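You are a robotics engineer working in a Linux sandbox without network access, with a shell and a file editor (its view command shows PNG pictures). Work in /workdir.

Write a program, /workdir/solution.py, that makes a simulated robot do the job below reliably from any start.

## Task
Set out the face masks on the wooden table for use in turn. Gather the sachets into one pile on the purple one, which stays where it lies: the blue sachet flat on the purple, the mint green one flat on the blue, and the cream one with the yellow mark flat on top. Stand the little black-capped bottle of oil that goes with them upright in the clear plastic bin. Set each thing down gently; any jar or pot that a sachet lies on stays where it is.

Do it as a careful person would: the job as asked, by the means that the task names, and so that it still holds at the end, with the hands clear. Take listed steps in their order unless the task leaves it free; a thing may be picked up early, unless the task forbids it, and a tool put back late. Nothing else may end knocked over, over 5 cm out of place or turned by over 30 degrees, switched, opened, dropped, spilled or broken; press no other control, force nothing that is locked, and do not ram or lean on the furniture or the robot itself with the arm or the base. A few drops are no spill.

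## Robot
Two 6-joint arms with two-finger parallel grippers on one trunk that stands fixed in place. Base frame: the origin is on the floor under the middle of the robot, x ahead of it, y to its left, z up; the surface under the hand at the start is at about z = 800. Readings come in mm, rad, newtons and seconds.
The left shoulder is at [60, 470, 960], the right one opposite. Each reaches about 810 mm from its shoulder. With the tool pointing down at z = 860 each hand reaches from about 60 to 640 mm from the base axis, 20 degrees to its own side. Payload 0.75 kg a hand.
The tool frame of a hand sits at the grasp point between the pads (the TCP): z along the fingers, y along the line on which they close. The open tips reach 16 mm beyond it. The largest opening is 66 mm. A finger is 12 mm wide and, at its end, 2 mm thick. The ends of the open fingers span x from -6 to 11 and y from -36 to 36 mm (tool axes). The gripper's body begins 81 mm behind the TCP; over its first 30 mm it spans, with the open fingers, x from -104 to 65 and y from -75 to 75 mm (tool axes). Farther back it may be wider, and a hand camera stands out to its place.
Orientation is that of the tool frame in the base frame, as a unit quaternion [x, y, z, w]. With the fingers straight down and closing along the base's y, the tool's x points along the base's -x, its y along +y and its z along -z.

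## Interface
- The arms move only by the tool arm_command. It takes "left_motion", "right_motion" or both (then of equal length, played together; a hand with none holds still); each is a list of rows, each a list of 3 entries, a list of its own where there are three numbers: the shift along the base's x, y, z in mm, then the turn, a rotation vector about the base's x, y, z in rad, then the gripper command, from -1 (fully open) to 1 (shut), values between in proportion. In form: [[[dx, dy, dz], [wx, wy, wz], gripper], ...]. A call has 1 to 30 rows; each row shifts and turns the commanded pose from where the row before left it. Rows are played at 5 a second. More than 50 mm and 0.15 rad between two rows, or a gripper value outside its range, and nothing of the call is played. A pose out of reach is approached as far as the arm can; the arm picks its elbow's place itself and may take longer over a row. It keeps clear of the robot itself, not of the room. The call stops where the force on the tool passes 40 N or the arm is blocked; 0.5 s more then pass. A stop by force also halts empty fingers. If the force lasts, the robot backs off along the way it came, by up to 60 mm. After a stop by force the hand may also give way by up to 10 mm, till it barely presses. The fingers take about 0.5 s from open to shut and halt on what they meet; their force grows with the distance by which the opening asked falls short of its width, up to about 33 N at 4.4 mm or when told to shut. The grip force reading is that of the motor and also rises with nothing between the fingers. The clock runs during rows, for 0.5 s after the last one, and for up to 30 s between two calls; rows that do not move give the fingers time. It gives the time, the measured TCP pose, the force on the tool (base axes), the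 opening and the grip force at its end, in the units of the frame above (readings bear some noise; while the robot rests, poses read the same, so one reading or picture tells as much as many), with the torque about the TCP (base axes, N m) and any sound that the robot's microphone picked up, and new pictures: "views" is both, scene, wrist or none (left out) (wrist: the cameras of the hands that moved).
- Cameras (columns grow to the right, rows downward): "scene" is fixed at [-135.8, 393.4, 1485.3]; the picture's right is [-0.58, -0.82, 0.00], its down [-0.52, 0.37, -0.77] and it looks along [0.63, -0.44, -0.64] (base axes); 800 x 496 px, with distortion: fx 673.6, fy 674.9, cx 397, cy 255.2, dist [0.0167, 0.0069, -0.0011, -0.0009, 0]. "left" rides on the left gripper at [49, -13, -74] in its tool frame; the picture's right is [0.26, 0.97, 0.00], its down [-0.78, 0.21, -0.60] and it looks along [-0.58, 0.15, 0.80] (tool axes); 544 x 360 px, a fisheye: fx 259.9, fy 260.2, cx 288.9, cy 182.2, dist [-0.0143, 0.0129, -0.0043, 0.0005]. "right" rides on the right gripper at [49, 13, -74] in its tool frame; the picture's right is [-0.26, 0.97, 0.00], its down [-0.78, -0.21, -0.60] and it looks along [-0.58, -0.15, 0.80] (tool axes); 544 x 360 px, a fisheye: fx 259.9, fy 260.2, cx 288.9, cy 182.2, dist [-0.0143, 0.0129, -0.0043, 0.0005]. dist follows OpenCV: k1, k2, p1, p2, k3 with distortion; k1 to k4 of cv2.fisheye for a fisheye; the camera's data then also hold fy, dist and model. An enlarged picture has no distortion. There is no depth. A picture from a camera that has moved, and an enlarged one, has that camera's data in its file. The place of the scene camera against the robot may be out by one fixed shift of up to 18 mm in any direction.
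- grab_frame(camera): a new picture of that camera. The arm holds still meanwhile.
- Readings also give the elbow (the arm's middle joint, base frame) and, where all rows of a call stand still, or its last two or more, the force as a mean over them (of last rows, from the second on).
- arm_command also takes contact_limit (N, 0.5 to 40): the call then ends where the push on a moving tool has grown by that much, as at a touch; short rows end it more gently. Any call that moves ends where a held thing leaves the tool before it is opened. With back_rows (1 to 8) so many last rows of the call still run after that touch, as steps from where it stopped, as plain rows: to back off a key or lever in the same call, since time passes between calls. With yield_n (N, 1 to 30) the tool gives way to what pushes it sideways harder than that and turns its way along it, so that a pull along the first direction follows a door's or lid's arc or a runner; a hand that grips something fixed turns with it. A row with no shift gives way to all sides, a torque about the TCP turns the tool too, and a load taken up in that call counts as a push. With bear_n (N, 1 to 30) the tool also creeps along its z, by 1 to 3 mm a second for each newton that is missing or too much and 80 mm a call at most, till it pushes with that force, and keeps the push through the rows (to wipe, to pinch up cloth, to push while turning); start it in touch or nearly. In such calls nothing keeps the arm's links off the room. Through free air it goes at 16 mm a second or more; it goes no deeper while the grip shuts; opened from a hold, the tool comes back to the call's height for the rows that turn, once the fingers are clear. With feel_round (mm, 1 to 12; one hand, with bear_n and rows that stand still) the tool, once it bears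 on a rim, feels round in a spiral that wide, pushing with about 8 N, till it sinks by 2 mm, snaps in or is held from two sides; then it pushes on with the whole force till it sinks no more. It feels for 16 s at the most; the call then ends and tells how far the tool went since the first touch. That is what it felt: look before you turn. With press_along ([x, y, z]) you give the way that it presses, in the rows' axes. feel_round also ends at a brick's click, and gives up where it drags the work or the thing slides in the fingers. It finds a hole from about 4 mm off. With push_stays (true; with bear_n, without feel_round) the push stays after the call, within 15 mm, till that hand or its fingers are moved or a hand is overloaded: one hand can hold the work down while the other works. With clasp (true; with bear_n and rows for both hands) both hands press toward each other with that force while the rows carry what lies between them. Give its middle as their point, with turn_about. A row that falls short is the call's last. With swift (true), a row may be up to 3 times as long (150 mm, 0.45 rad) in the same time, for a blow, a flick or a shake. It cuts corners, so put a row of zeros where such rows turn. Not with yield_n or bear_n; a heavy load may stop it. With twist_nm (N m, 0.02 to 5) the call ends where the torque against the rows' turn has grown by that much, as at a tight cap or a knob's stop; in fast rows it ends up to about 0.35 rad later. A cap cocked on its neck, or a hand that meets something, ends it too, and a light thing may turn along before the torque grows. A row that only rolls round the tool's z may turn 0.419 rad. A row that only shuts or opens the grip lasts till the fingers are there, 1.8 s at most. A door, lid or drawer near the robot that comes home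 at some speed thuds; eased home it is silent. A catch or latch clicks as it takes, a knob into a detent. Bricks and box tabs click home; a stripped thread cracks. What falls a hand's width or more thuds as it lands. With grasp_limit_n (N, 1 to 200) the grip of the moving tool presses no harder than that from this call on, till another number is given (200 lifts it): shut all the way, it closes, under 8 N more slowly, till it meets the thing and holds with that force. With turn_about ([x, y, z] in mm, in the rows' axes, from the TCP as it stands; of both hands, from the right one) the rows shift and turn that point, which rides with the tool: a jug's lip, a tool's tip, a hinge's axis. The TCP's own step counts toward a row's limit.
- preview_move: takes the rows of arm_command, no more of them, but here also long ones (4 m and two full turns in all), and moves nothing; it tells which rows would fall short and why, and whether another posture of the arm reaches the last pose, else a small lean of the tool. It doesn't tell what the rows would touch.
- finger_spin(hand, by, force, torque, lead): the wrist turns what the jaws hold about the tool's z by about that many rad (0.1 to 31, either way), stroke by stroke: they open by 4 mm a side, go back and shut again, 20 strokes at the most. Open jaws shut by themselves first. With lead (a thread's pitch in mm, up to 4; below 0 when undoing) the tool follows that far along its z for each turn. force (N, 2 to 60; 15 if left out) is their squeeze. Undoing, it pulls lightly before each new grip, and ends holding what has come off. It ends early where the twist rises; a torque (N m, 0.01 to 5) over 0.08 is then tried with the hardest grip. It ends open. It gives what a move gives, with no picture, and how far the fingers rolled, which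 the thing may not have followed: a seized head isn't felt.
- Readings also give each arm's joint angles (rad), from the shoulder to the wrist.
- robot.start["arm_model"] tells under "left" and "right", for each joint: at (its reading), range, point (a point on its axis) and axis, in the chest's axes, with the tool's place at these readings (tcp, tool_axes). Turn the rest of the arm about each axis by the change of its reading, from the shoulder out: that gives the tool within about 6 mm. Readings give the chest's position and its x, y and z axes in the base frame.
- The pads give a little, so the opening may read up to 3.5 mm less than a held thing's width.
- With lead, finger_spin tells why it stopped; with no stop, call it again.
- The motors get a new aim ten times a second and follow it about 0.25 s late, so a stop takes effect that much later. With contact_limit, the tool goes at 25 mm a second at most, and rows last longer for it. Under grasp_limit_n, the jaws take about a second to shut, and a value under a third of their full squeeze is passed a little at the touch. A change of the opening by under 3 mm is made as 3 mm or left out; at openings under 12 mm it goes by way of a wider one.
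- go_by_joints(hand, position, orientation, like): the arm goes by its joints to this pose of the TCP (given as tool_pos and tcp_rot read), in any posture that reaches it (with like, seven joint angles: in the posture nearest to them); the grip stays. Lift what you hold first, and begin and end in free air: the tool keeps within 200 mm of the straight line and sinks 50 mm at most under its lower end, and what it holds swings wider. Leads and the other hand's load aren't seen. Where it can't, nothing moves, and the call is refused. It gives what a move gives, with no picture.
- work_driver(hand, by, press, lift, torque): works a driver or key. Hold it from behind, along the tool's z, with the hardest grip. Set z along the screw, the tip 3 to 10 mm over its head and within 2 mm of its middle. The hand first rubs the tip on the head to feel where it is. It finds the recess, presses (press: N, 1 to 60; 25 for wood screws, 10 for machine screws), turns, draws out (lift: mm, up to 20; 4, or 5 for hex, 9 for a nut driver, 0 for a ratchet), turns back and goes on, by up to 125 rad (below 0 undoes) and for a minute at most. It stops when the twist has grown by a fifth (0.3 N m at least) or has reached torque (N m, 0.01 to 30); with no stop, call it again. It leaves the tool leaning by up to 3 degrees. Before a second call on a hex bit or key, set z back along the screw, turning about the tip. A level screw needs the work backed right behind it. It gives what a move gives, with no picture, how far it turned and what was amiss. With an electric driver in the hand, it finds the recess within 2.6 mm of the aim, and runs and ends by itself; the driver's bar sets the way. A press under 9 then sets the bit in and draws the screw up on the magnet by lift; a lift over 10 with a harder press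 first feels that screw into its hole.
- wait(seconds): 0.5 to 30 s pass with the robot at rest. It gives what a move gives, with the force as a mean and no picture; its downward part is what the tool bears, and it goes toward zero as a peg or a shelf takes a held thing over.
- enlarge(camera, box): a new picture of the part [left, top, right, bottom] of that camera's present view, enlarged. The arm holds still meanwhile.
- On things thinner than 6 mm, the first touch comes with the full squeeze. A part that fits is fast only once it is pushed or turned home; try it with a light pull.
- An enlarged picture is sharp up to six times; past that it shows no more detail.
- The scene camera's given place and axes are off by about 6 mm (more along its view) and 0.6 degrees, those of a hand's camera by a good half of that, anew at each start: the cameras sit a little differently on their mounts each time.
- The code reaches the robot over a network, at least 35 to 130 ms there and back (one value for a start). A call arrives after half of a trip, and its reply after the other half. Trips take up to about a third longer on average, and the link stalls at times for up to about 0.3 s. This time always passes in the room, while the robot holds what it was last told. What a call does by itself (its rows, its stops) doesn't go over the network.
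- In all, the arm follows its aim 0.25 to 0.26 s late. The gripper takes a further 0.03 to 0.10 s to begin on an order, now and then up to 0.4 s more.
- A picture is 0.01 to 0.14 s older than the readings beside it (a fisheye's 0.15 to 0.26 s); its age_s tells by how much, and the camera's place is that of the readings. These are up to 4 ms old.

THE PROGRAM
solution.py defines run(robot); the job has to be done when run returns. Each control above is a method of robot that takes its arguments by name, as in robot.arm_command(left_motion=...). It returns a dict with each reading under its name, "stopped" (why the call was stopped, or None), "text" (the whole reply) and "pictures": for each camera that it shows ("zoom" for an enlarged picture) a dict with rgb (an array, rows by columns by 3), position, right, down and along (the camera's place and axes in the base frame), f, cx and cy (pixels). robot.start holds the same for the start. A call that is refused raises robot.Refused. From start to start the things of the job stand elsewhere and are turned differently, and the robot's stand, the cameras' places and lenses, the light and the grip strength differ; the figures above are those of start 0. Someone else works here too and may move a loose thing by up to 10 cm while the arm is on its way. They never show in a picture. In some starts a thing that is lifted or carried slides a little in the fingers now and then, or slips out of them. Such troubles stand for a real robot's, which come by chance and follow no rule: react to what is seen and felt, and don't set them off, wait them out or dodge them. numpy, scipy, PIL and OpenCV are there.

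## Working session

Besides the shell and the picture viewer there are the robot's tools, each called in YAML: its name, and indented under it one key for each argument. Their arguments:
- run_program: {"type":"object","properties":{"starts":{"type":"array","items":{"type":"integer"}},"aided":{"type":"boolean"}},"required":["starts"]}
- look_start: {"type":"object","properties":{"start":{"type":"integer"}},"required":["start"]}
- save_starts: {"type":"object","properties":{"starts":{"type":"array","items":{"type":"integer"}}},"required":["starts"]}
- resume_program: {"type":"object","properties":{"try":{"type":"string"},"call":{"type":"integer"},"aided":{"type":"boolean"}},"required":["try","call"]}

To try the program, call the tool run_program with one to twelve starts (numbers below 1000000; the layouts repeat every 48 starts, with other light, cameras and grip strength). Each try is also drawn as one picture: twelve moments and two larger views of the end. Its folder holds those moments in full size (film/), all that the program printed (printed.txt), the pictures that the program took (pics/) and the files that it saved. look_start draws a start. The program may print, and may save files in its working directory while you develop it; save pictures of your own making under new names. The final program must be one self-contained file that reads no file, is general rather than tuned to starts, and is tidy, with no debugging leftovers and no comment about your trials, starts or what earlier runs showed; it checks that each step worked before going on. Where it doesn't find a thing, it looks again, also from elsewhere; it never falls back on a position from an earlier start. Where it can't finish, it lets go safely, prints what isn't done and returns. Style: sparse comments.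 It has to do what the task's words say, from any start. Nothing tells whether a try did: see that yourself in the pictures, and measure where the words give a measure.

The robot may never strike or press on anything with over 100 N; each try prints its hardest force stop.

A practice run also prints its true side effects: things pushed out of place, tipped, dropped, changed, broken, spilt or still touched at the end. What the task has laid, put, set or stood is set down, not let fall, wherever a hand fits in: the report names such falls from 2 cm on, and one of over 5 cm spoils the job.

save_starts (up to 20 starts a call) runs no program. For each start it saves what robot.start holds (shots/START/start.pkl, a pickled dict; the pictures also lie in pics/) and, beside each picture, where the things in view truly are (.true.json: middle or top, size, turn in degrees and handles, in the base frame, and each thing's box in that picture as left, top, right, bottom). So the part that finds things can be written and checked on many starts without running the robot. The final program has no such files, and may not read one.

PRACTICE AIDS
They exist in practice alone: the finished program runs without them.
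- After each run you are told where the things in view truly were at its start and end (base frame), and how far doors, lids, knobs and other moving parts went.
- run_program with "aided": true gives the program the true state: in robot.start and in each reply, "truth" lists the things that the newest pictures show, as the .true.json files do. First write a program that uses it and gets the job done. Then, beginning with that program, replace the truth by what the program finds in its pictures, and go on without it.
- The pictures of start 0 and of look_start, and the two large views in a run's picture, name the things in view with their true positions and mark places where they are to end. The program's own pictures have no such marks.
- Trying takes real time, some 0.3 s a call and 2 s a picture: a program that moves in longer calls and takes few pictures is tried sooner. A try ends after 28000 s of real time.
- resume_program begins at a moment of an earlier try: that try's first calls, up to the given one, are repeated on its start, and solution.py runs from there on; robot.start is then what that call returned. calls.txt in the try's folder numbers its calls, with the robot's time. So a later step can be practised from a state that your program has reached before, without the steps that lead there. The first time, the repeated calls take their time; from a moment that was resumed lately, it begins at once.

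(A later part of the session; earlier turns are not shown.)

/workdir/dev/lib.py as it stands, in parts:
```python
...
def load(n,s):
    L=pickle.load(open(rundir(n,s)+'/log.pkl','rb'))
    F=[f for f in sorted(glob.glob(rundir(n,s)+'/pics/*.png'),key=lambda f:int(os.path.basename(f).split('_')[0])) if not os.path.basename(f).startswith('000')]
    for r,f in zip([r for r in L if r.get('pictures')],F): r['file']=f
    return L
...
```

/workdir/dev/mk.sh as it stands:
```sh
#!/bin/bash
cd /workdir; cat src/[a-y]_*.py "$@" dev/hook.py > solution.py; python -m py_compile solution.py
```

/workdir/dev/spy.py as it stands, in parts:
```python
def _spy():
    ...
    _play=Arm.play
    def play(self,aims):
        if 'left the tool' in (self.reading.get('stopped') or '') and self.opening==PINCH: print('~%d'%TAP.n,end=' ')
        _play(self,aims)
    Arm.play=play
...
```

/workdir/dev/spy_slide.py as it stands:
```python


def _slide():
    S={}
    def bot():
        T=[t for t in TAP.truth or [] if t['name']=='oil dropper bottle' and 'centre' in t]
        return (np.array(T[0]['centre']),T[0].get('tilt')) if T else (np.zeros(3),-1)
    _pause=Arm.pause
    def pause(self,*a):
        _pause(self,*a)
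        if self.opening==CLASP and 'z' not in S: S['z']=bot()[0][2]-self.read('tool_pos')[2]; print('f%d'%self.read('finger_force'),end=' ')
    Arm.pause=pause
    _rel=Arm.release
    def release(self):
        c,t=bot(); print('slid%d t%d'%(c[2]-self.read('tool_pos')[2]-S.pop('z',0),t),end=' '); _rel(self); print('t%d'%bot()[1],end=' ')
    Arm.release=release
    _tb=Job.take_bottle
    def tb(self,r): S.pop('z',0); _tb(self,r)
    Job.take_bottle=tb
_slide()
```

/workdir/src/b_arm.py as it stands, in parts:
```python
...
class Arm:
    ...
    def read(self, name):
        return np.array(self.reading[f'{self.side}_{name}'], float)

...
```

run_program:
  starts: [539,571,530,538,10,34,43,11]
  aided: true

```text
start 539: the program ran to its end; ended at 63 s after 31 calls; force stops 0; side effects: mask blueberry is still touched; picture: runs/087_start539/film.png
truly, at the start (base frame, mm): oil dropper bottle middle [450.0, 120.0, 840.0], turned -90.0 degrees; clear organiser bin top [550.0, -101.0, 803.0], turned 176.0 degrees; face mask sachet middle [420.0, -20.0, 897.0], turned -90.0 degrees; face mask sachet middle [628.0, 154.0, 802.0], turned -69.0 degrees; face mask sachet middle [630.0, 330.0, 855.0], turned -90.0 degrees; face mask sachet middle [430.0, 260.0, 855.0], turned -90.0 degrees; cotton bud pot middle [420.0, -20.0, 847.0], turned -90.0 degrees; lid middle [450.0, 120.0, 874.0], turned -90.0 degrees; clay mask jar middle [430.0, 260.0, 825.0], turned -90.0 degrees; clear organiser bin middle [550.0, -101.0, 837.0], turned 176.0 degrees; face cream jar middle [630.0, 330.0, 825.0], turned -90.0 degrees
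truly, at the end (base frame, mm): oil dropper bottle middle [450.0, 120.0, 840.0], turned -90.0 degrees; clear organiser bin top [550.0, -101.0, 803.0], turned 176.0 degrees; face mask sachet middle [420.0, -25.0, 898.0]; face mask sachet middle [628.0, 154.0, 802.0], turned -69.0 degrees; face mask sachet middle [630.0, 330.0, 855.0], turned -90.0 degrees; face mask sachet middle [430.0, 260.0, 855.0], turned -90.0 degrees; cotton bud pot middle [420.0, -24.0, 847.0], turned -89.0 degrees; lid middle [450.0, 120.0, 874.0], turned -90.0 degrees; clear organiser bin middle [550.0, -101.0, 837.0], turned 176.0 degrees; clay mask jar middle [430.0, 260.0, 825.0], turned -90.0 degrees; face cream jar middle [630.0, 330.0, 825.0], turned -90.0 degrees; dial middle [0.0, -720.0, 868.0], turned to 0.0 degrees (shut 0.0, open 355.0); kitchen timer middle [0.0, -720.0, 837.0], turned -170.0 degrees
truly, parts that move: dial turns from 0 (shut) to 355 (open) degrees: 0 at the start, 0 to 0 on the way, 0 at the end
views 5
bl lu f102 p20 py", line 283, in pinch
    self.grip(PINCH, 1)
    ~~~~~~~~~^^^^^^^^^^
  File "solution.py", line 280, in grip
    self.play([(*self.aim, value) for value in np.linspace(self.opening, opening, rows + 1)[1:]], False)
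    ~~~~~~~~~^^^^^^^^^^^^^^^^^^^^^^^^^^^^^^^^^^^^^^^^^^^^^^^^^^^^^^^^^^^^^^^^^^^^^^^^^^^^^^^^^^^^^^^^^^^
TypeError: _spy.<locals>.play() takes 2 positional arguments but 3 were given

M183

start 571: the program ran to its end; ended at 67 s after 31 calls; force stops 0; side effects: mask blueberry is still touched; picture: runs/087_start571/film.png
truly, at the start (base frame, mm): oil dropper bottle middle [450.0, 121.0, 840.0], turned -90.0 degrees; clear organiser bin top [592.0, -66.0, 803.0], turned -177.0 degrees; face mask sachet middle [420.0, -19.0, 897.0], turned -90.0 degrees; face mask sachet middle [646.0, 169.0, 802.0], turned -170.0 degrees; face mask sachet middle [630.0, 331.0, 855.0], turned -90.0 degrees; face mask sachet middle [430.0, 261.0, 855.0], turned -90.0 degrees; lid middle [450.0, 121.0, 874.0], turned -90.0 degrees; cotton bud pot middle [420.0, -19.0, 847.0], turned -90.0 degrees; clay mask jar middle [430.0, 261.0, 825.0], turned -90.0 degrees; clear organiser bin middle [592.0, -66.0, 837.0], turned -177.0 degrees; face cream jar middle [630.0, 331.0, 825.0], turned -90.0 degrees
truly, at the end (base frame, mm): oil dropper bottle middle [450.0, 121.0, 840.0], turned -90.0 degrees; clear organiser bin top [592.0, -66.0, 803.0], turned -177.0 degrees; face mask sachet middle [421.0, -25.0, 899.0]; face mask sachet middle [646.0, 169.0, 802.0], turned -170.0 degrees; face mask sachet middle [630.0, 331.0, 855.0], turned -90.0 degrees; face mask sachet middle [430.0, 261.0, 855.0], turned -90.0 degrees; cotton bud pot middle [420.0, -25.0, 847.0], turned -88.0 degrees; lid middle [450.0, 121.0, 874.0], turned -90.0 degrees; clear organiser bin middle [592.0, -66.0, 837.0], turned -177.0 degrees; clay mask jar middle [430.0, 261.0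, 825.0], turned -90.0 degrees; face cream jar middle [630.0, 331.0, 825.0], turned -90.0 degrees; dial middle [0.0, -770.0, 868.0], turned to 0.0 degrees (shut 0.0, open 355.0)
truly, parts that move: dial turns from 0 (shut) to 355 (open) degrees: 0 at the start, 0 to 0 on the way, 0 at the end
views 5
bl lu f102 p20 py", line 283, in pinch
    self.grip(PINCH, 1)
    ~~~~~~~~~^^^^^^^^^^
  File "solution.py", line 280, in grip
    self.play([(*self.aim, value) for value in np.linspace(self.opening, opening, rows + 1)[1:]], False)
    ~~~~~~~~~^^^^^^^^^^^^^^^^^^^^^^^^^^^^^^^^^^^^^^^^^^^^^^^^^^^^^^^^^^^^^^^^^^^^^^^^^^^^^^^^^^^^^^^^^^^
TypeError: _spy.<locals>.play() takes 2 positional arguments but 3 were given

M184

start 530: the program ran to its end; ended at 68 s after 34 calls; force stops 0; side effects: mask blueberry is still touched; picture: runs/087_start530/film.png
truly, at the start (base frame, mm): oil dropper bottle middle [400.0, 64.0, 840.0], turned -90.0 degrees; clear organiser bin top [530.0, -126.0, 803.0], turned 0.0 degrees; face mask sachet middle [370.0, -76.0, 897.0], turned -90.0 degrees; face mask sachet middle [552.0, 138.0, 802.0], turned 91.0 degrees; face mask sachet middle [580.0, 274.0, 855.0], turned -90.0 degrees; face mask sachet middle [380.0, 204.0, 855.0], turned -90.0 degrees; cotton bud pot middle [370.0, -76.0, 847.0], turned -90.0 degrees; lid middle [400.0, 64.0, 874.0], turned -90.0 degrees; clay mask jar middle [380.0, 204.0, 825.0], turned -90.0 degrees; clear organiser bin middle [530.0, -126.0, 837.0], turned 0.0 degrees; face cream jar middle [580.0, 274.0, 825.0], turned -90.0 degrees
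truly, at the end (base frame, mm): oil dropper bottle middle [400.0, 64.0, 840.0], turned -90.0 degrees; clear organiser bin top [530.0, -126.0, 803.0], turned 0.0 degrees; face mask sachet middle [371.0, -76.0, 902.0]; face mask sachet middle [552.0, 138.0, 802.0], turned 91.0 degrees; face mask sachet middle [580.0, 274.0, 855.0], turned -90.0 degrees; face mask sachet middle [380.0, 204.0, 855.0], turned -90.0 degrees; cotton bud pot middle [370.0, -76.0, 847.0], turned -90.0 degrees; lid middle [400.0, 64.0, 874.0], turned -90.0 degrees; clear organiser bin middle [530.0, -126.0, 837.0], turned 0.0 degrees; clay mask jar middle [380.0, 204.0, 825.0], turned -90.0 degrees; dial middle [-50.0, -720.0, 868.0], turned to 0.0 degrees (shut 0.0, open 355.0)
truly, parts that move: dial turns from 0 (shut) to 355 (open) degrees: 0 at the start, 0 to 0 on the way, 0 at the end
views 5
bl ld f0 p20 py", line 283, in pinch
    self.grip(PINCH, 1)
    ~~~~~~~~~^^^^^^^^^^
  File "solution.py", line 280, in grip
    self.play([(*self.aim, value) for value in np.linspace(self.opening, opening, rows + 1)[1:]], False)
    ~~~~~~~~~^^^^^^^^^^^^^^^^^^^^^^^^^^^^^^^^^^^^^^^^^^^^^^^^^^^^^^^^^^^^^^^^^^^^^^^^^^^^^^^^^^^^^^^^^^^
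TypeError: _spy.<locals>.play() takes 2 positional arguments but 3 were given

M184

start 538: the program ran to its end; ended at 66 s after 31 calls; force stops 0; side effects: mask blueberry is still touched; picture: runs/087_start538/film.png
truly, at the start (base frame, mm): oil dropper bottle middle [450.0, 149.0, 840.0], turned -90.0 degrees; clear organiser bin top [581.0, -108.0, 803.0], turned -8.0 degrees; face mask sachet middle [420.0, 9.0, 897.0], turned -90.0 degrees; face mask sachet middle [610.0, 174.0, 802.0], turned -140.0 degrees; face mask sachet middle [630.0, 359.0, 855.0], turned -90.0 degrees; face mask sachet middle [430.0, 289.0, 855.0], turned -90.0 degrees; cotton bud pot middle [420.0, 9.0, 847.0], turned -90.0 degrees; lid middle [450.0, 149.0, 874.0], turned -90.0 degrees; clay mask jar middle [430.0, 289.0, 825.0], turned -90.0 degrees; clear organiser bin middle [581.0, -108.0, 837.0], turned -8.0 degrees
truly, at the end (base frame, mm): oil dropper bottle middle [450.0, 149.0, 840.0], turned -90.0 degrees; clear organiser bin top [581.0, -108.0, 803.0], turned -8.0 degrees; face mask sachet middle [421.0, 5.0, 900.0]; face mask sachet middle [610.0, 174.0, 802.0], turned -140.0 degrees; face mask sachet middle [630.0, 359.0, 855.0], turned -90.0 degrees; face mask sachet middle [430.0, 289.0, 855.0], turned -90.0 degrees; cotton bud pot middle [421.0, 6.0, 847.0], turned -89.0 degrees; lid middle [450.0, 149.0, 874.0], turned -90.0 degrees; clear organiser bin middle [581.0, -108.0, 837.0], turned -8.0 degrees; face cream jar middle [630.0, 359.0, 825.0], turned -90.0 degrees; dial middle [0.0, -720.0, 868.0], turned to 0.0 degrees (shut 0.0, open 355.0); kitchen timer middle [0.0, -720.0, 837.0], turned -170.0 degrees
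truly, parts that move: dial turns from 0 (shut) to 355 (open) degrees: 0 at the start, 0 to 0 on the way, 0 at the end
views 5
bl lu f102 p20 py", line 283, in pinch
    self.grip(PINCH, 1)
    ~~~~~~~~~^^^^^^^^^^
  File "solution.py", line 280, in grip
    self.play([(*self.aim, value) for value in np.linspace(self.opening, opening, rows + 1)[1:]], False)
    ~~~~~~~~~^^^^^^^^^^^^^^^^^^^^^^^^^^^^^^^^^^^^^^^^^^^^^^^^^^^^^^^^^^^^^^^^^^^^^^^^^^^^^^^^^^^^^^^^^^^
TypeError: _spy.<locals>.play() takes 2 positional arguments but 3 were given

M184

start 10: the program ran to its end; ended at 66 s after 31 calls; force stops 0; side effects: mask blueberry is still touched; picture: runs/087_start10/film.png
truly, at the start (base frame, mm): oil dropper bottle middle [450.0, 149.0, 840.0], turned -90.0 degrees; clear organiser bin top [581.0, -108.0, 803.0], turned -8.0 degrees; face mask sachet middle [420.0, 9.0, 897.0], turned -90.0 degrees; face mask sachet middle [610.0, 174.0, 802.0], turned -140.0 degrees; face mask sachet middle [630.0, 359.0, 855.0], turned -90.0 degrees; face mask sachet middle [430.0, 289.0, 855.0], turned -90.0 degrees; clay mask jar middle [430.0, 289.0, 825.0], turned -90.0 degrees; cotton bud pot middle [420.0, 9.0, 847.0], turned -90.0 degrees; lid middle [450.0, 149.0, 874.0], turned -90.0 degrees; clear organiser bin middle [581.0, -108.0, 837.0], turned -8.0 degrees
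truly, at the end (base frame, mm): oil dropper bottle middle [450.0, 149.0, 840.0], turned -90.0 degrees; clear organiser bin top [581.0, -108.0, 803.0], turned -8.0 degrees; face mask sachet middle [421.0, 6.0, 899.0]; face mask sachet middle [610.0, 174.0, 802.0], turned -140.0 degrees; face mask sachet middle [630.0, 359.0, 855.0], turned -90.0 degrees; face mask sachet middle [430.0, 289.0, 855.0], turned -90.0 degrees; cotton bud pot middle [420.0, 7.0, 847.0], turned -89.0 degrees; lid middle [450.0, 149.0, 874.0], turned -90.0 degrees; clear organiser bin middle [581.0, -108.0, 837.0], turned -8.0 degrees; dial middle [0.0, -720.0, 868.0], turned to 0.0 degrees (shut 0.0, open 355.0); kitchen timer middle [0.0, -720.0, 837.0], turned -170.0 degrees
truly, parts that move: dial turns from 0 (shut) to 355 (open) degrees: 0 at the start, 0 to 0 on the way, 0 at the end
views 5
bl lu f102 p20 py", line 283, in pinch
    self.grip(PINCH, 1)
    ~~~~~~~~~^^^^^^^^^^
  File "solution.py", line 280, in grip
    self.play([(*self.aim, value) for value in np.linspace(self.opening, opening, rows + 1)[1:]], False)
    ~~~~~~~~~^^^^^^^^^^^^^^^^^^^^^^^^^^^^^^^^^^^^^^^^^^^^^^^^^^^^^^^^^^^^^^^^^^^^^^^^^^^^^^^^^^^^^^^^^^^
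TypeError: _spy.<locals>.play() takes 2 positional arguments but 3 were given

M183

start 34: the program ran to its end; ended at 66 s after 31 calls; force stops 0; side effects: mask blueberry is still touched; picture: runs/087_start34/film.png
truly, at the start (base frame, mm): oil dropper bottle middle [450.0, 121.0, 840.0], turned -90.0 degrees; clear organiser bin top [562.0, -64.0, 803.0], turned 0.0 degrees; face mask sachet middle [420.0, -19.0, 897.0], turned -90.0 degrees; face mask sachet middle [605.0, 156.0, 802.0], turned -53.0 degrees; face mask sachet middle [630.0, 331.0, 855.0], turned -90.0 degrees; face mask sachet middle [430.0, 261.0, 855.0], turned -90.0 degrees; cotton bud pot middle [420.0, -19.0, 847.0], turned -90.0 degrees; lid middle [450.0, 121.0, 874.0], turned -90.0 degrees; clear organiser bin middle [562.0, -64.0, 837.0], turned 0.0 degrees; clay mask jar middle [430.0, 261.0, 825.0], turned -90.0 degrees; face cream jar middle [630.0, 331.0, 825.0], turned -90.0 degrees
truly, at the end (base frame, mm): oil dropper bottle middle [450.0, 121.0, 840.0], turned -90.0 degrees; clear organiser bin top [562.0, -64.0, 803.0], turned 0.0 degrees; face mask sachet middle [421.0, -25.0, 899.0]; face mask sachet middle [605.0, 156.0, 802.0], turned -53.0 degrees; face mask sachet middle [630.0, 331.0, 855.0], turned -90.0 degrees; face mask sachet middle [430.0, 261.0, 855.0], turned -90.0 degrees; cotton bud pot middle [420.0, -24.0, 847.0], turned -88.0 degrees; lid middle [450.0, 121.0, 874.0], turned -90.0 degrees; clear organiser bin middle [562.0, -64.0, 837.0], turned 0.0 degrees; clay mask jar middle [430.0, 261.0, 825.0], turned -90.0 degrees; face cream jar middle [630.0, 331.0, 825.0], turned -90.0 degrees; dial middle [0.0, -720.0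, 868.0], turned to 0.0 degrees (shut 0.0, open 355.0); kitchen timer middle [0.0, -720.0, 837.0], turned -170.0 degrees
truly, parts that move: dial turns from 0 (shut) to 355 (open) degrees: 0 at the start, 0 to 0 on the way, 0 at the end
views 5
bl lu f102 p20 py", line 283, in pinch
    self.grip(PINCH, 1)
    ~~~~~~~~~^^^^^^^^^^
  File "solution.py", line 280, in grip
    self.play([(*self.aim, value) for value in np.linspace(self.opening, opening, rows + 1)[1:]], False)
    ~~~~~~~~~^^^^^^^^^^^^^^^^^^^^^^^^^^^^^^^^^^^^^^^^^^^^^^^^^^^^^^^^^^^^^^^^^^^^^^^^^^^^^^^^^^^^^^^^^^^
TypeError: _spy.<locals>.play() takes 2 positional arguments but 3 were given

M184

start 43: the program ran to its end; ended at 68 s after 32 calls; force stops 0; side effects: mask blueberry is still touched; picture: runs/087_start43/film.png
truly, at the start (base frame, mm): oil dropper bottle middle [450.0, 121.0, 840.0], turned -90.0 degrees; clear organiser bin top [592.0, -66.0, 803.0], turned -177.0 degrees; face mask sachet middle [420.0, -19.0, 897.0], turned -90.0 degrees; face mask sachet middle [646.0, 169.0, 802.0], turned -170.0 degrees; face mask sachet middle [630.0, 331.0, 855.0], turned -90.0 degrees; face mask sachet middle [430.0, 261.0, 855.0], turned -90.0 degrees; cotton bud pot middle [420.0, -19.0, 847.0], turned -90.0 degrees; lid middle [450.0, 121.0, 874.0], turned -90.0 degrees; clay mask jar middle [430.0, 261.0, 825.0], turned -90.0 degrees; clear organiser bin middle [592.0, -66.0, 837.0], turned -177.0 degrees; face cream jar middle [630.0, 331.0, 825.0], turned -90.0 degrees
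truly, at the end (base frame, mm): oil dropper bottle middle [450.0, 121.0, 840.0], turned -90.0 degrees; clear organiser bin top [592.0, -66.0, 803.0], turned -177.0 degrees; face mask sachet middle [421.0, -25.0, 899.0]; face mask sachet middle [646.0, 169.0, 802.0], turned -170.0 degrees; face mask sachet middle [630.0, 331.0, 855.0], turned -90.0 degrees; face mask sachet middle [430.0, 261.0, 855.0], turned -90.0 degrees; cotton bud pot middle [421.0, -25.0, 847.0], turned -88.0 degrees; lid middle [450.0, 121.0, 874.0], turned -90.0 degrees; clear organiser bin middle [592.0, -66.0, 837.0], turned -177.0 degrees; clay mask jar middle [430.0, 261.0, 825.0], turned -90.0 degrees; face cream jar middle [630.0, 331.0, 825.0], turned -90.0 degrees; dial middle [0.0, -770.0, 868.0], turned to 0.0 degrees (shut 0.0, open 355.0)
truly, parts that move: dial turns from 0 (shut) to 355 (open) degrees: 0 at the start, 0 to 0 on the way, 0 at the end
views 5
bl lu f102 p20 py", line 283, in pinch
    self.grip(PINCH, 1)
    ~~~~~~~~~^^^^^^^^^^
  File "solution.py", line 280, in grip
    self.play([(*self.aim, value) for value in np.linspace(self.opening, opening, rows + 1)[1:]], False)
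    ~~~~~~~~~^^^^^^^^^^^^^^^^^^^^^^^^^^^^^^^^^^^^^^^^^^^^^^^^^^^^^^^^^^^^^^^^^^^^^^^^^^^^^^^^^^^^^^^^^^^
TypeError: _spy.<locals>.play() takes 2 positional arguments but 3 were given

M185

start 11: the program ran to its end; ended at 65 s after 31 calls; force stops 0; side effects: mask blueberry is still touched; picture: runs/087_start11/film.png
truly, at the start (base frame, mm): oil dropper bottle middle [450.0, 120.0, 840.0], turned -90.0 degrees; clear organiser bin top [550.0, -101.0, 803.0], turned 176.0 degrees; face mask sachet middle [420.0, -20.0, 897.0], turned -90.0 degrees; face mask sachet middle [628.0, 154.0, 802.0], turned -69.0 degrees; face mask sachet middle [630.0, 330.0, 855.0], turned -90.0 degrees; face mask sachet middle [430.0, 260.0, 855.0], turned -90.0 degrees; cotton bud pot middle [420.0, -20.0, 847.0], turned -90.0 degrees; lid middle [450.0, 120.0, 874.0], turned -90.0 degrees; clear organiser bin middle [550.0, -101.0, 837.0], turned 176.0 degrees; clay mask jar middle [430.0, 260.0, 825.0], turned -90.0 degrees
truly, at the end (base frame, mm): oil dropper bottle middle [450.0, 120.0, 840.0], turned -90.0 degrees; clear organiser bin top [550.0, -101.0, 803.0], turned 176.0 degrees; face mask sachet middle [421.0, -23.0, 900.0]; face mask sachet middle [628.0, 154.0, 802.0], turned -69.0 degrees; face mask sachet middle [630.0, 330.0, 855.0], turned -90.0 degrees; face mask sachet middle [430.0, 260.0, 855.0], turned -90.0 degrees; cotton bud pot middle [420.0, -21.0, 847.0], turned -89.0 degrees; lid middle [450.0, 120.0, 874.0], turned -90.0 degrees; clear organiser bin middle [550.0, -101.0, 837.0], turned 176.0 degrees; dial middle [0.0, -720.0, 868.0], turned to 0.0 degrees (shut 0.0, open 355.0); kitchen timer middle [0.0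, -720.0, 837.0], turned -170.0 degrees
truly, parts that move: dial turns from 0 (shut) to 355 (open) degrees: 0 at the start, 0 to 0 on the way, 0 at the end
views 5
bl lu f102 p20 py", line 283, in pinch
    self.grip(PINCH, 1)
    ~~~~~~~~~^^^^^^^^^^
  File "solution.py", line 280, in grip
    self.play([(*self.aim, value) for value in np.linspace(self.opening, opening, rows + 1)[1:]], False)
    ~~~~~~~~~^^^^^^^^^^^^^^^^^^^^^^^^^^^^^^^^^^^^^^^^^^^^^^^^^^^^^^^^^^^^^^^^^^^^^^^^^^^^^^^^^^^^^^^^^^^
TypeError: _spy.<locals>.play() takes 2 positional arguments but 3 were given

M185
```

```bash
cd /workdir; cp dev/final_072.py solution.py
```

```text
(no output)
```

```bash
cd /workdir; sed -i 's/def play(self,aims):/def play(self,aims,*a):/; s/_play(self,aims)$/_play(self,aims,*a)/' dev/spy.py; grep -n "_play\|def play" dev/spy.py; dev/mk.sh dev/spy.py dev/spy_slide.py
```

```text
39:    _play=Arm.play
40:    def play(self,aims,*a):
42:        _play(self,aims,*a)
```

run_program:
  starts: [539,571,530,538]
  aided: true

```text
start 539: the program ran to its end; ended at 470 s after 259 calls; force stops 0; side effects: none; picture: runs/088_start539/film.png
truly, at the start (base frame, mm): oil dropper bottle middle [450.0, 120.0, 840.0], turned -90.0 degrees; clear organiser bin top [550.0, -101.0, 803.0], turned 176.0 degrees; face mask sachet middle [420.0, -20.0, 897.0], turned -90.0 degrees; face mask sachet middle [628.0, 154.0, 802.0], turned -69.0 degrees; face mask sachet middle [630.0, 330.0, 855.0], turned -90.0 degrees; face mask sachet middle [430.0, 260.0, 855.0], turned -90.0 degrees; cotton bud pot middle [420.0, -20.0, 847.0], turned -90.0 degrees; lid middle [450.0, 120.0, 874.0], turned -90.0 degrees; clay mask jar middle [430.0, 260.0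, 825.0], turned -90.0 degrees; clear organiser bin middle [550.0, -101.0, 837.0], turned 176.0 degrees; face cream jar middle [630.0, 330.0, 825.0], turned -90.0 degrees
truly, at the end (base frame, mm): oil dropper bottle middle [549.0, -99.0, 843.0], turned -105.0 degrees; clear organiser bin top [550.0, -101.0, 803.0], turned 176.0 degrees; face mask sachet middle [607.0, 147.0, 807.0]; face mask sachet middle [628.0, 154.0, 802.0], turned -69.0 degrees; face mask sachet middle [614.0, 151.0, 811.0]; face mask sachet middle [620.0, 151.0, 815.0]; lid middle [430.0, 260.0, 848.0], turned -90.0 degrees; clay mask jar middle [430.0, 260.0, 825.0], turned -90.0 degrees; kitchen timer middle [0.0, -720.0, 837.0], turned -170.0 degrees
views 5
bl lu f102 p20 w1.7/1 w2.0/0 ~39 ~40 >-9 p57/58 s0 (-20 -10 t2) 
mi lu f102 p20 w2.0/0 w2.0/0 >-69 p38/39 s0 (-2 -3 t6) 
cr lu f90 p20 w2.0/0 w2.0/0 >-59 p38/39 s0 (0 -1 t0) 
bottle l p85 f14 w30.4 w30.4 dz0 slid-3 t0 t0 
bottle r p60 f14 Setback: the right arm stopped: stopped in row 6 (right hand): the held thing left the tool; the commanded pose is now the measured one
@195 
bottle r p72 f18 w31.0 w30.7 dz-2 slid1 t0 t0 Done: the sachets are piled and the bottle stands in the bin.
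M253

start 571: the program ran to its end; ended at 917 s after 482 calls; force stops 0; side effects: oil bottle broken; spilled 28 ml or g; oil bottle/cap was pushed out of place; oil bottle was dropped, not set down; something was spilt; oil dropper bottle was let fall 6081 cm into its place; picture: runs/088_start571/film.png
truly, at the start (base frame, mm): oil dropper bottle middle [450.0, 121.0, 840.0], turned -90.0 degrees; clear organiser bin top [592.0, -66.0, 803.0], turned -177.0 degrees; face mask sachet middle [420.0, -19.0, 897.0], turned -90.0 degrees; face mask sachet middle [646.0, 169.0, 802.0], turned -170.0 degrees; face mask sachet middle [630.0, 331.0, 855.0], turned -90.0 degrees; face mask sachet middle [430.0, 261.0, 855.0], turned -90.0 degrees; lid middle [450.0, 121.0, 874.0], turned -90.0 degrees; cotton bud pot middle [420.0, -19.0, 847.0], turned -90.0 degrees; clay mask jar middle [430.0, 261.0, 825.0], turned -90.0 degrees; clear organiser bin middle [592.0, -66.0, 837.0], turned -177.0 degrees; face cream jar middle [630.0, 331.0, 825.0], turned -90.0 degrees
truly, at the end (base frame, mm): oil dropper bottle middle [8059.0, -7301.0, -60001.0], turned 88.0 degrees; clear organiser bin top [592.0, -66.0, 803.0], turned -177.0 degrees; face mask sachet middle [649.0, 173.0, 807.0]; face mask sachet middle [646.0, 169.0, 802.0], turned -170.0 degrees; face mask sachet middle [648.0, 165.0, 811.0]; face mask sachet middle [647.0, 169.0, 815.0]; lid middle [430.0, 258.0, 848.0], turned -90.0 degrees; clay mask jar middle [430.0, 258.0, 825.0], turned -90.0 degrees; dial middle [0.0, -770.0, 868.0], turned to 0.0 degrees (shut 0.0, open 355.0)
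truly, parts that move: dial turns from 0 (shut) to 355 (open) degrees: 0 at the start, 0 to 0 on the way, 0 at the end
views 5
bl lu f102 p20 w2.2/0 w1.8/2 >+3 p57/58 s0 o13 (13 -2 t9) 
mi lu f102 p20 w2.2/2 w1.8/1 >-57 p47/48 s0 (3 -4 t2) 
cr lu f90 p20 w1.4/1 w1.1/0 >-7 p47/48 s0 (-1 1 t3) 
bottle l p85 f15 w30.6 w30.6 dz-0 slid-1 t0 t0 
bottle r p60 f13 Setback: the right arm stopped: stopped in row 6 (right hand): the held thing left the tool; the commanded pose is now the measured one
@193 Setback: the bottle is not to be seen
@284 Setback: the bottle is not to be seen
@382 Setback: the bottle is not to be seen
@480 Not done: the bottle does not stand in the bin
M254

start 530: the program ran to its end; ended at 314 s after 180 calls; force stops 0; side effects: none; picture: runs/088_start530/film.png
truly, at the start (base frame, mm): oil dropper bottle middle [400.0, 64.0, 840.0], turned -90.0 degrees; clear organiser bin top [530.0, -126.0, 803.0], turned 0.0 degrees; face mask sachet middle [370.0, -76.0, 897.0], turned -90.0 degrees; face mask sachet middle [552.0, 138.0, 802.0], turned 91.0 degrees; face mask sachet middle [580.0, 274.0, 855.0], turned -90.0 degrees; face mask sachet middle [380.0, 204.0, 855.0], turned -90.0 degrees; cotton bud pot middle [370.0, -76.0, 847.0], turned -90.0 degrees; lid middle [400.0, 64.0, 874.0], turned -90.0 degrees; clay mask jar middle [380.0, 204.0, 825.0], turned -90.0 degrees; clear organiser bin middle [530.0, -126.0, 837.0], turned 0.0 degrees; face cream jar middle [580.0, 274.0, 825.0], turned -90.0 degrees
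truly, at the end (base frame, mm): oil dropper bottle middle [530.0, -123.0, 843.0], turned -133.0 degrees; clear organiser bin top [529.0, -126.0, 803.0], turned 0.0 degrees; face mask sachet middle [562.0, 130.0, 807.0]; face mask sachet middle [552.0, 138.0, 802.0], turned 91.0 degrees; face mask sachet middle [554.0, 137.0, 811.0]; face mask sachet middle [555.0, 133.0, 815.0]; lid middle [380.0, 204.0, 848.0], turned -90.0 degrees; dial middle [-50.0, -720.0, 868.0], turned to 0.0 degrees (shut 0.0, open 355.0)
truly, parts that move: dial turns from 0 (shut) to 355 (open) degrees: 0 at the start, 0 to 0 on the way, 0 at the end
views 5
bl ld f0 p20 w1.9/3 Tnan >+6 p57/58 s0 (7 -6 t-3) 
mi lu f114 p20 w1.5/0 w2.0/0 >-63 p57/58 s0 (-4 0 t10) 
cr lu f90 p20 w1.0/0 w1.9/0 >-63 p38/39 s0 (4 -1 t0) 
bottle r p72 f20 w30.9 w30.4 dz-1 slid2 t1 t0 Done: the sachets are piled and the bottle stands in the bin.
M249

start 538: the program ran to its end; ended at 562 s after 310 calls; force stops 1, the hardest at 40 N; side effects: none; picture: runs/088_start538/film.png
truly, at the start (base frame, mm): oil dropper bottle middle [450.0, 149.0, 840.0], turned -90.0 degrees; clear organiser bin top [581.0, -108.0, 803.0], turned -8.0 degrees; face mask sachet middle [420.0, 9.0, 897.0], turned -90.0 degrees; face mask sachet middle [610.0, 174.0, 802.0], turned -140.0 degrees; face mask sachet middle [630.0, 359.0, 855.0], turned -90.0 degrees; face mask sachet middle [430.0, 289.0, 855.0], turned -90.0 degrees; cotton bud pot middle [420.0, 9.0, 847.0], turned -90.0 degrees; lid middle [450.0, 149.0, 874.0], turned -90.0 degrees; clay mask jar middle [430.0, 289.0, 825.0], turned -90.0 degrees; clear organiser bin middle [581.0, -108.0, 837.0], turned -8.0 degrees
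truly, at the end (base frame, mm): oil dropper bottle middle [576.0, -130.0, 843.0], turned -67.0 degrees; clear organiser bin top [581.0, -108.0, 803.0], turned -8.0 degrees; face mask sachet middle [630.0, 169.0, 807.0]; face mask sachet middle [610.0, 174.0, 802.0], turned -140.0 degrees; face mask sachet middle [611.0, 173.0, 810.0]; face mask sachet middle [612.0, 174.0, 814.0]; lid middle [430.0, 289.0, 848.0], turned -90.0 degrees; clay mask jar middle [430.0, 289.0, 825.0], turned -90.0 degrees; dial middle [0.0, -720.0, 868.0], turned to 0.0 degrees (shut 0.0, open 355.0); kitchen timer middle [0.0, -720.0, 837.0], turned -170.0 degrees
truly, parts that move: dial turns from 0 (shut) to 355 (open) degrees: 0 at the start, 0 to 0 on the way, 0 at the end
views 5
bl lu f102 p20 w1.7/1 w1.7/1 >-8 p57/58 s0 o12 (8 -3 t6) 
mi lu f102 p20 w2.0/2 w2.0/1 >-68 p38/39 s0 (-5 -8 t2) 
cr lu f90 p20 w2.0/3 w1.7/0 >-68 p38/39 s0 (0 1 t1) 
bottle l p85 f18 w30.7 w30.7 dz-4 slid1 t0 t0 
bottle r p50 f0 Setback: the fingers are not well round the bottle
@196 
bottle l p60 f15 w30.7 w30.4 dz1 slid6 t1 t0 
bottle r p72 f15 w30.2 w30.2 dz-1 slid1 t1 t0 Setback: the right arm stopped: stopped in row 3 (right hand): the force on the tool passed its limit at 40 N (the readings are from after the stop); the commanded pose is now the measured one
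@293 Done: the sachets are piled and the bottle stands in the bin.
M252
```

```bash
cd /workdir; cp dev/final_072.py solution.py
```

```text
(no output)
```

```bash
cd /workdir; python - <<'E'
exec(open('dev/lib.py').read())
for s in (539,571):
    L=load(88,s)
    k=[i for i,r in enumerate(L) if 'left the tool' in (r.get('stopped') or '') and r['right_width']>20 and 'right_motion' in r['kw']][0]
    for r in L[k-4:k+5]:
        if 'right_tool_pos' not in r: continue
        T=[t for t in r.get('truth') or [] if t['name']=='oil dropper bottle']
        print(r['n'],r['call'],r['time'],r['right_tool_pos'],r['right_width'],r['right_finger_force'],[(t['centre'],t['tilt']) for t in T if 'centre' in t][:1])
    print(np.array([np.r_[a,np.array(b)*100,c] for a,b,c in L[k]['kw']['right_motion']])[:8]); print([l for l in L[k]['text'].split('\n') if not l.startswith(('left_','right_','chest','time'))])
    pickle.dump(L[k]['kw']['right_motion'],open(f'/tmp/rows{s}.pkl','wb'))
E
grep -l "left the tool" runs/*/printed.txt | while read f; do echo $f $(grep -c "left the tool" $f); done | tr '\n' ';'
```

```text
191 arm_command 354.9 [368.3, 46.2, 832.0] 57.1 0.0 [([360.0, 46.0, 840.0], 0)]
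192 arm_command 356.5 [369.7, 46.9, 832.3] 38.0 0.1 [([360.0, 46.0, 840.0], 0)]
193 arm_command 358.0 [369.9, 47.2, 832.4] 30.0 13.8 [([360.0, 47.0, 840.0], 0)]
194 wait 359.1 [370.0, 47.3, 832.4] 30.0 14.0 [([360.0, 48.0, 840.0], 0)]
195 arm_command 361.4 [367.7, 46.4, 881.4] 28.7 0.0 [([354.0, 49.0, 840.0], 0)]
196 arm_command 363.2 [367.8, 47.1, 881.1] 57.8 0.1 [([354.0, 49.0, 840.0], 0)]
197 arm_command 366.4 [368.3, 49.0, 1009.7] 57.8 0.0 [([354.0, 49.0, 840.0], 0)]
198 go_by_joints 367.8 [359.7, 33.3, 991.5] 57.8 0.2 [([354.0, 49.0, 840.0], 0)]
199 arm_command 371.4 [506.4, -151.0, 1040.4] 63.7 0.0 [([354.0, 49.0, 840.0], 0)]
[[-2.75  0.75 30.49  2.1  -0.93  0.26  0.15]
 [ 0.22  3.27 13.68  1.64  0.01 -0.09  0.15]
 [-0.2  -0.48  9.01  0.01  0.01 -0.04  0.15]
 [-0.2  -0.49  9.01  0.01  0.01 -0.04  0.15]
 [-0.2  -0.49  9.    0.01  0.01 -0.04  0.15]
 [-0.21 -0.49  9.    0.01  0.02 -0.04  0.15]
 [-0.21 -0.5   9.    0.01  0.02 -0.04  0.15]
 [-0.21 -0.5   8.99  0.01  0.02 -0.04  0.15]]
["right joints allow a turn about the tool's z of: [1.571, -4.363]", 'stopped in row 6 (right hand): the held thing left the tool; the commanded pose is now the measured one']
189 arm_command 348.9 [374.6, 48.0, 825.6] 56.9 0.0 [([375.0, 51.0, 840.0], 0)]
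190 arm_command 350.5 [375.2, 47.1, 824.2] 38.2 0.1 [([375.0, 51.0, 840.0], 0)]
191 arm_command 352.1 [375.0, 46.9, 824.6] 30.2 14.0 [([375.0, 49.0, 840.0], 1)]
192 wait 353.2 [375.0, 47.1, 825.2] 30.2 13.9 [([375.0, 49.0, 841.0], 1)]
193 arm_command 355.4 [373.5, 49.4, 879.1] 27.4 0.1 [([8059.0, -7301.0, -60001.0], 92)]
194 arm_command 358.2 [373.9, 49.0, 882.0] 58.3 0.1 [([8059.0, -7301.0, -60001.0], 92)]
195 arm_command 361.2 [373.4, 52.6, 1001.0] 58.3 0.2 [([8059.0, -7301.0, -60001.0], 92)]
196 go_by_joints 362.5 [364.8, 36.5, 981.0] 58.3 0.1 [([8059.0, -7301.0, -60001.0], 92)]
197 arm_command 367.8 [514.6, -147.3, 1022.3] 64.4 0.1 [([8059.0, -7301.0, -60001.0], 92)]
[[-2.51  4.44 17.49  1.42 -0.28  0.59  0.15]
 [-0.32 -0.37  8.94  0.04  0.08 -0.    0.15]
 [-0.19 -0.41  9.01  0.01  0.    0.01  0.15]
 [-0.19 -0.42  9.01  0.01  0.    0.01  0.15]
 [-0.19 -0.42  9.01  0.01  0.    0.01  0.15]
 [-0.19 -0.42  9.01  0.01  0.    0.01  0.15]
 [-0.19 -0.42  9.    0.01  0.    0.01  0.15]
 [-0.19 -0.43  9.    0.    0.    0.02  0.15]]
["right joints allow a turn about the tool's z of: [4.887, -1.222]", 'heard: crash, thud', 'stopped in row 6 (right hand): the held thing left the tool; the commanded pose is now the measured one']
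runs/010_start17/printed.txt 1;runs/012_start0/printed.txt 1;runs/012_start1/printed.txt 1;runs/012_start21/printed.txt 1;runs/012_start29/printed.txt 1;runs/012_start4/printed.txt 1;runs/014_start29/printed.txt 1;runs/014_start3/printed.txt 1;runs/014_start35/printed.txt 1;runs/024_start102/printed.txt 1;runs/027_start9/printed.txt 1;runs/030_start11/printed.txt 1;runs/030_start31/printed.txt 1;runs/036_start226/printed.txt 2;runs/056_start5056/printed.txt 1;runs/070_start530/printed.txt 1;runs/072_start539/printed.txt 1;runs/075_start539/printed.txt 1;runs/088_start539/printed.txt 1;runs/088_start571/printed.txt 1;
```

```bash
cd /workdir; cat > dev/probe.py <<'E'
import numpy as np
def run(robot):
    def rep(r,tag):
        T=[t for t in r.get('truth') or [] if t['name']=='oil dropper bottle']
        print(tag,r['time'],r['right_tool_pos'],'w',r['right_width'],'f',r['right_finger_force'],(r.get('stopped') or '')[:50],[(t['centre'],t['tilt']) for t in T][:1],'heard' in r['text'])
    i=0
    for k in PARTS:
        r=robot.arm_command(right_motion=ROWS[i:i+k]); i+=k; rep(r,i)
        if r['stopped']: break
E
python - <<'E'
import pickle
R=pickle.load(open('/tmp/rows571.pkl','rb'))
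for n,p in (('a',[1]*14),('b',[4,4,4]),('c',[len(R)])):
    open(f'/tmp/p{n}.py','w').write(f'ROWS={R!r}\nPARTS={p}\n'+open('/workdir/dev/probe.py').read())
E
cp /tmp/pa.py solution.py
```

```text
(no output)
```

resume_program:
  try: "088_start571"
  call: 192
  aided: true

```text
start 571: the program ran to its end; ended at 365 s after 14 calls; force stops 0; side effects: oil bottle is still touched; picture: runs/089_start571/film.png
truly, at the start (base frame, mm): oil dropper bottle middle [450.0, 121.0, 840.0], turned -90.0 degrees; clear organiser bin top [592.0, -66.0, 803.0], turned -177.0 degrees; face mask sachet middle [420.0, -19.0, 897.0], turned -90.0 degrees; face mask sachet middle [646.0, 169.0, 802.0], turned -170.0 degrees; face mask sachet middle [630.0, 331.0, 855.0], turned -90.0 degrees; face mask sachet middle [430.0, 261.0, 855.0], turned -90.0 degrees; lid middle [450.0, 121.0, 874.0], turned -90.0 degrees; cotton bud pot middle [420.0, -19.0, 847.0], turned -90.0 degrees; clay mask jar middle [430.0, 261.0, 825.0], turned -90.0 degrees; clear organiser bin middle [592.0, -66.0, 837.0], turned -177.0 degrees; face cream jar middle [630.0, 331.0, 825.0], turned -90.0 degrees
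truly, at the end (base frame, mm): oil dropper bottle middle [366.0, 38.0, 947.0], turned -101.0 degrees; clear organiser bin top [592.0, -66.0, 803.0], turned -177.0 degrees; face mask sachet middle [649.0, 173.0, 807.0]; face mask sachet middle [646.0, 169.0, 802.0], turned -170.0 degrees; face mask sachet middle [648.0, 165.0, 811.0]; face mask sachet middle [647.0, 169.0, 815.0]; lid middle [365.0, 39.0, 982.0], turned -101.0 degrees; cotton bud pot middle [420.0, -25.0, 847.0], turned -88.0 degrees; lid middle [430.0, 258.0, 848.0], turned -90.0 degrees; clay mask jar middle [430.0, 258.0, 825.0], turned -90.0 degrees; clear organiser bin middle [592.0, -66.0, 837.0], turned -177.0 degrees; lid middle [631.0, 327.0, 848.0], turned -89.0 degrees; face cream jar middle [631.0, 327.0, 825.0], turned -89.0 degrees
truly, parts that move: dial turns from 0 (shut) to 355 (open) degrees: 0 at the start, 0 to 0 on the way, 0 at the end
1 354.0 [374.0, 49.0, 835.4] w 30.2 f 13.7  [([373.0, 51.0, 851.0], 0)] False
2 354.8 [373.4, 49.2, 844.5] w 31.3 f 0.8  [([372.0, 51.0, 860.0], 2)] False
3 356.1 [373.2, 49.0, 853.1] w 30.2 f 12.5  [([372.0, 51.0, 848.0], 3)] False
4 356.9 [373.2, 49.2, 861.7] w 30.2 f 12.3  [([373.0, 51.0, 857.0], 3)] False
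5 357.6 [373.3, 49.4, 871.9] w 30.2 f 12.8  [([373.0, 51.0, 867.0], 3)] False
6 358.4 [373.4, 49.7, 879.9] w 30.2 f 12.3  [([373.0, 51.0, 875.0], 3)] False
7 359.2 [373.0, 49.3, 889.0] w 30.2 f 12.6  [([373.0, 51.0, 884.0], 3)] False
8 360.0 [373.0, 49.6, 897.7] w 30.2 f 12.2  [([373.0, 51.0, 893.0], 3)] False
9 360.8 [373.4, 50.2, 907.2] w 30.2 f 12.3  [([373.0, 51.0, 902.0], 3)] False
10 361.6 [373.4, 50.5, 916.2] w 30.2 f 12.3  [([373.0, 52.0, 911.0], 3)] False
11 362.4 [370.6, 48.0, 924.9] w 30.2 f 12.3  [([370.0, 49.0, 920.0], 3)] False
12 363.2 [369.1, 44.6, 933.6] w 30.2 f 12.6  [([369.0, 46.0, 929.0], 3)] False
13 364.0 [367.6, 41.5, 943.1] w 30.2 f 12.0  [([368.0, 43.0, 938.0], 3)] False
14 364.8 [365.9, 37.6, 952.1] w 30.2 f 12.5  [([366.0, 39.0, 947.0], 3)] False
```

```bash
cd /workdir; cp /tmp/pb.py solution.py
```

```text
(no output)
```

resume_program:
  try: "088_start571"
  call: 192
  aided: true

```text
start 571: the program ran to its end; ended at 356 s after 1 calls; force stops 0; side effects: none; picture: runs/090_start571/film.png
truly, at the start (base frame, mm): oil dropper bottle middle [450.0, 121.0, 840.0], turned -90.0 degrees; clear organiser bin top [592.0, -66.0, 803.0], turned -177.0 degrees; face mask sachet middle [420.0, -19.0, 897.0], turned -90.0 degrees; face mask sachet middle [646.0, 169.0, 802.0], turned -170.0 degrees; face mask sachet middle [630.0, 331.0, 855.0], turned -90.0 degrees; face mask sachet middle [430.0, 261.0, 855.0], turned -90.0 degrees; lid middle [450.0, 121.0, 874.0], turned -90.0 degrees; cotton bud pot middle [420.0, -19.0, 847.0], turned -90.0 degrees; clay mask jar middle [430.0, 261.0, 825.0], turned -90.0 degrees; clear organiser bin middle [592.0, -66.0, 837.0], turned -177.0 degrees; face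 cream jar middle [630.0, 331.0, 825.0], turned -90.0 degrees
truly, at the end (base frame, mm): oil dropper bottle middle [369.0, 52.0, 840.0], turned -106.0 degrees; clear organiser bin top [592.0, -66.0, 803.0], turned -177.0 degrees; face mask sachet middle [649.0, 173.0, 807.0]; face mask sachet middle [646.0, 169.0, 802.0], turned -170.0 degrees; face mask sachet middle [648.0, 165.0, 811.0]; face mask sachet middle [647.0, 169.0, 815.0]; lid middle [369.0, 52.0, 874.0], turned -106.0 degrees; cotton bud pot middle [420.0, -25.0, 847.0], turned -88.0 degrees; lid middle [430.0, 258.0, 848.0], turned -90.0 degrees; clay mask jar middle [430.0, 258.0, 825.0], turned -90.0 degrees; clear organiser bin middle [592.0, -66.0, 837.0], turned -177.0 degrees; lid middle [631.0, 327.0, 848.0], turned -89.0 degrees; face cream jar middle [631.0, 327.0, 825.0], turned -89.0 degrees
4 355.5 [374.6, 50.9, 872.9] w 28.1 f 0.1 stopped in row 4 (right hand): the held thing left [([369.0, 52.0, 840.0], 0)] False
```

```bash
cd /workdir; cp dev/final_072.py solution.py; for s in 024_start102 027_start9 030_start11 030_start31 036_start226 056_start5056 070_start530; do echo $s; grep -B1 -A1 "left the tool" runs/$s/printed.txt | cut -c1-130; done
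```

```text
024_start102
bl ld f14 p20 >+3 p57/57 s0 (-22 24 t1) 
mi lu f90 p20 >-87 p57/75 s0 Setback: the left arm stopped: stopped in row 1 (left hand): the held thing left the tool; the comman
@73 >-87 p57/75 s0 Setback: the left arm cannot take up a planned pose
027_start9
views 5
bl ru f90 p20 Setback: the right arm stopped: stopped in row 4 (right hand): the held thing left the tool; the commanded pose is n
@31 
030_start11
views 5
bl ld f144 p20 w1.8 -1/1/0^-4 Setback: the left arm stopped: stopped in row 4 (left hand): the held thing left the tool; the comma
@36 Not done: the blue sachet is not on the pile; the mint sachet is not on the pile; the cream sachet is not on the pile
030_start31
views 7
bl ru f90 p20 D1/-5/0^-22 w1.7 1/5/0^-3 Setback: the right arm stopped: stopped in row 5 (right hand): the held thing left the too
@48 Not done: the blue sachet is not on the pile; the mint sachet is not on the pile; the cream sachet is not on the pile
036_start226
cr lu f90 p20 w1.6/0 w1.6/1 >-60 p38/39 s0 (-4 -3 t-4) 
bottle l p85 Setback: the left arm stopped: stopped in row 6 (left hand): the held thing left the tool; the commanded pose is now 
@158 
bottle l p72 Setback: the left arm stopped: stopped in row 18 (left hand): the held thing left the tool; the commanded pose is now
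@193 
056_start5056
cr lu f90 p20 w2.0/3 w2.0/3 >-70 p38/39 s0 (-4 -2 t-3) 
bottle r p60 Setback: the right arm stopped: stopped in row 10 (right hand): the held thing left the tool; the commanded pose is n
@151 
070_start530
cr lu f102 p20 w2.0/2 w2.0/1 >-63 p38/39 s0 (-9 -1 t2) 
bottle r p72 Setback: the right arm stopped: stopped in row 7 (right hand): the held thing left the tool; the commanded pose is no
@149 w18.4 dz45 Done: the sachets are piled and the bottle stands in the bin.
```

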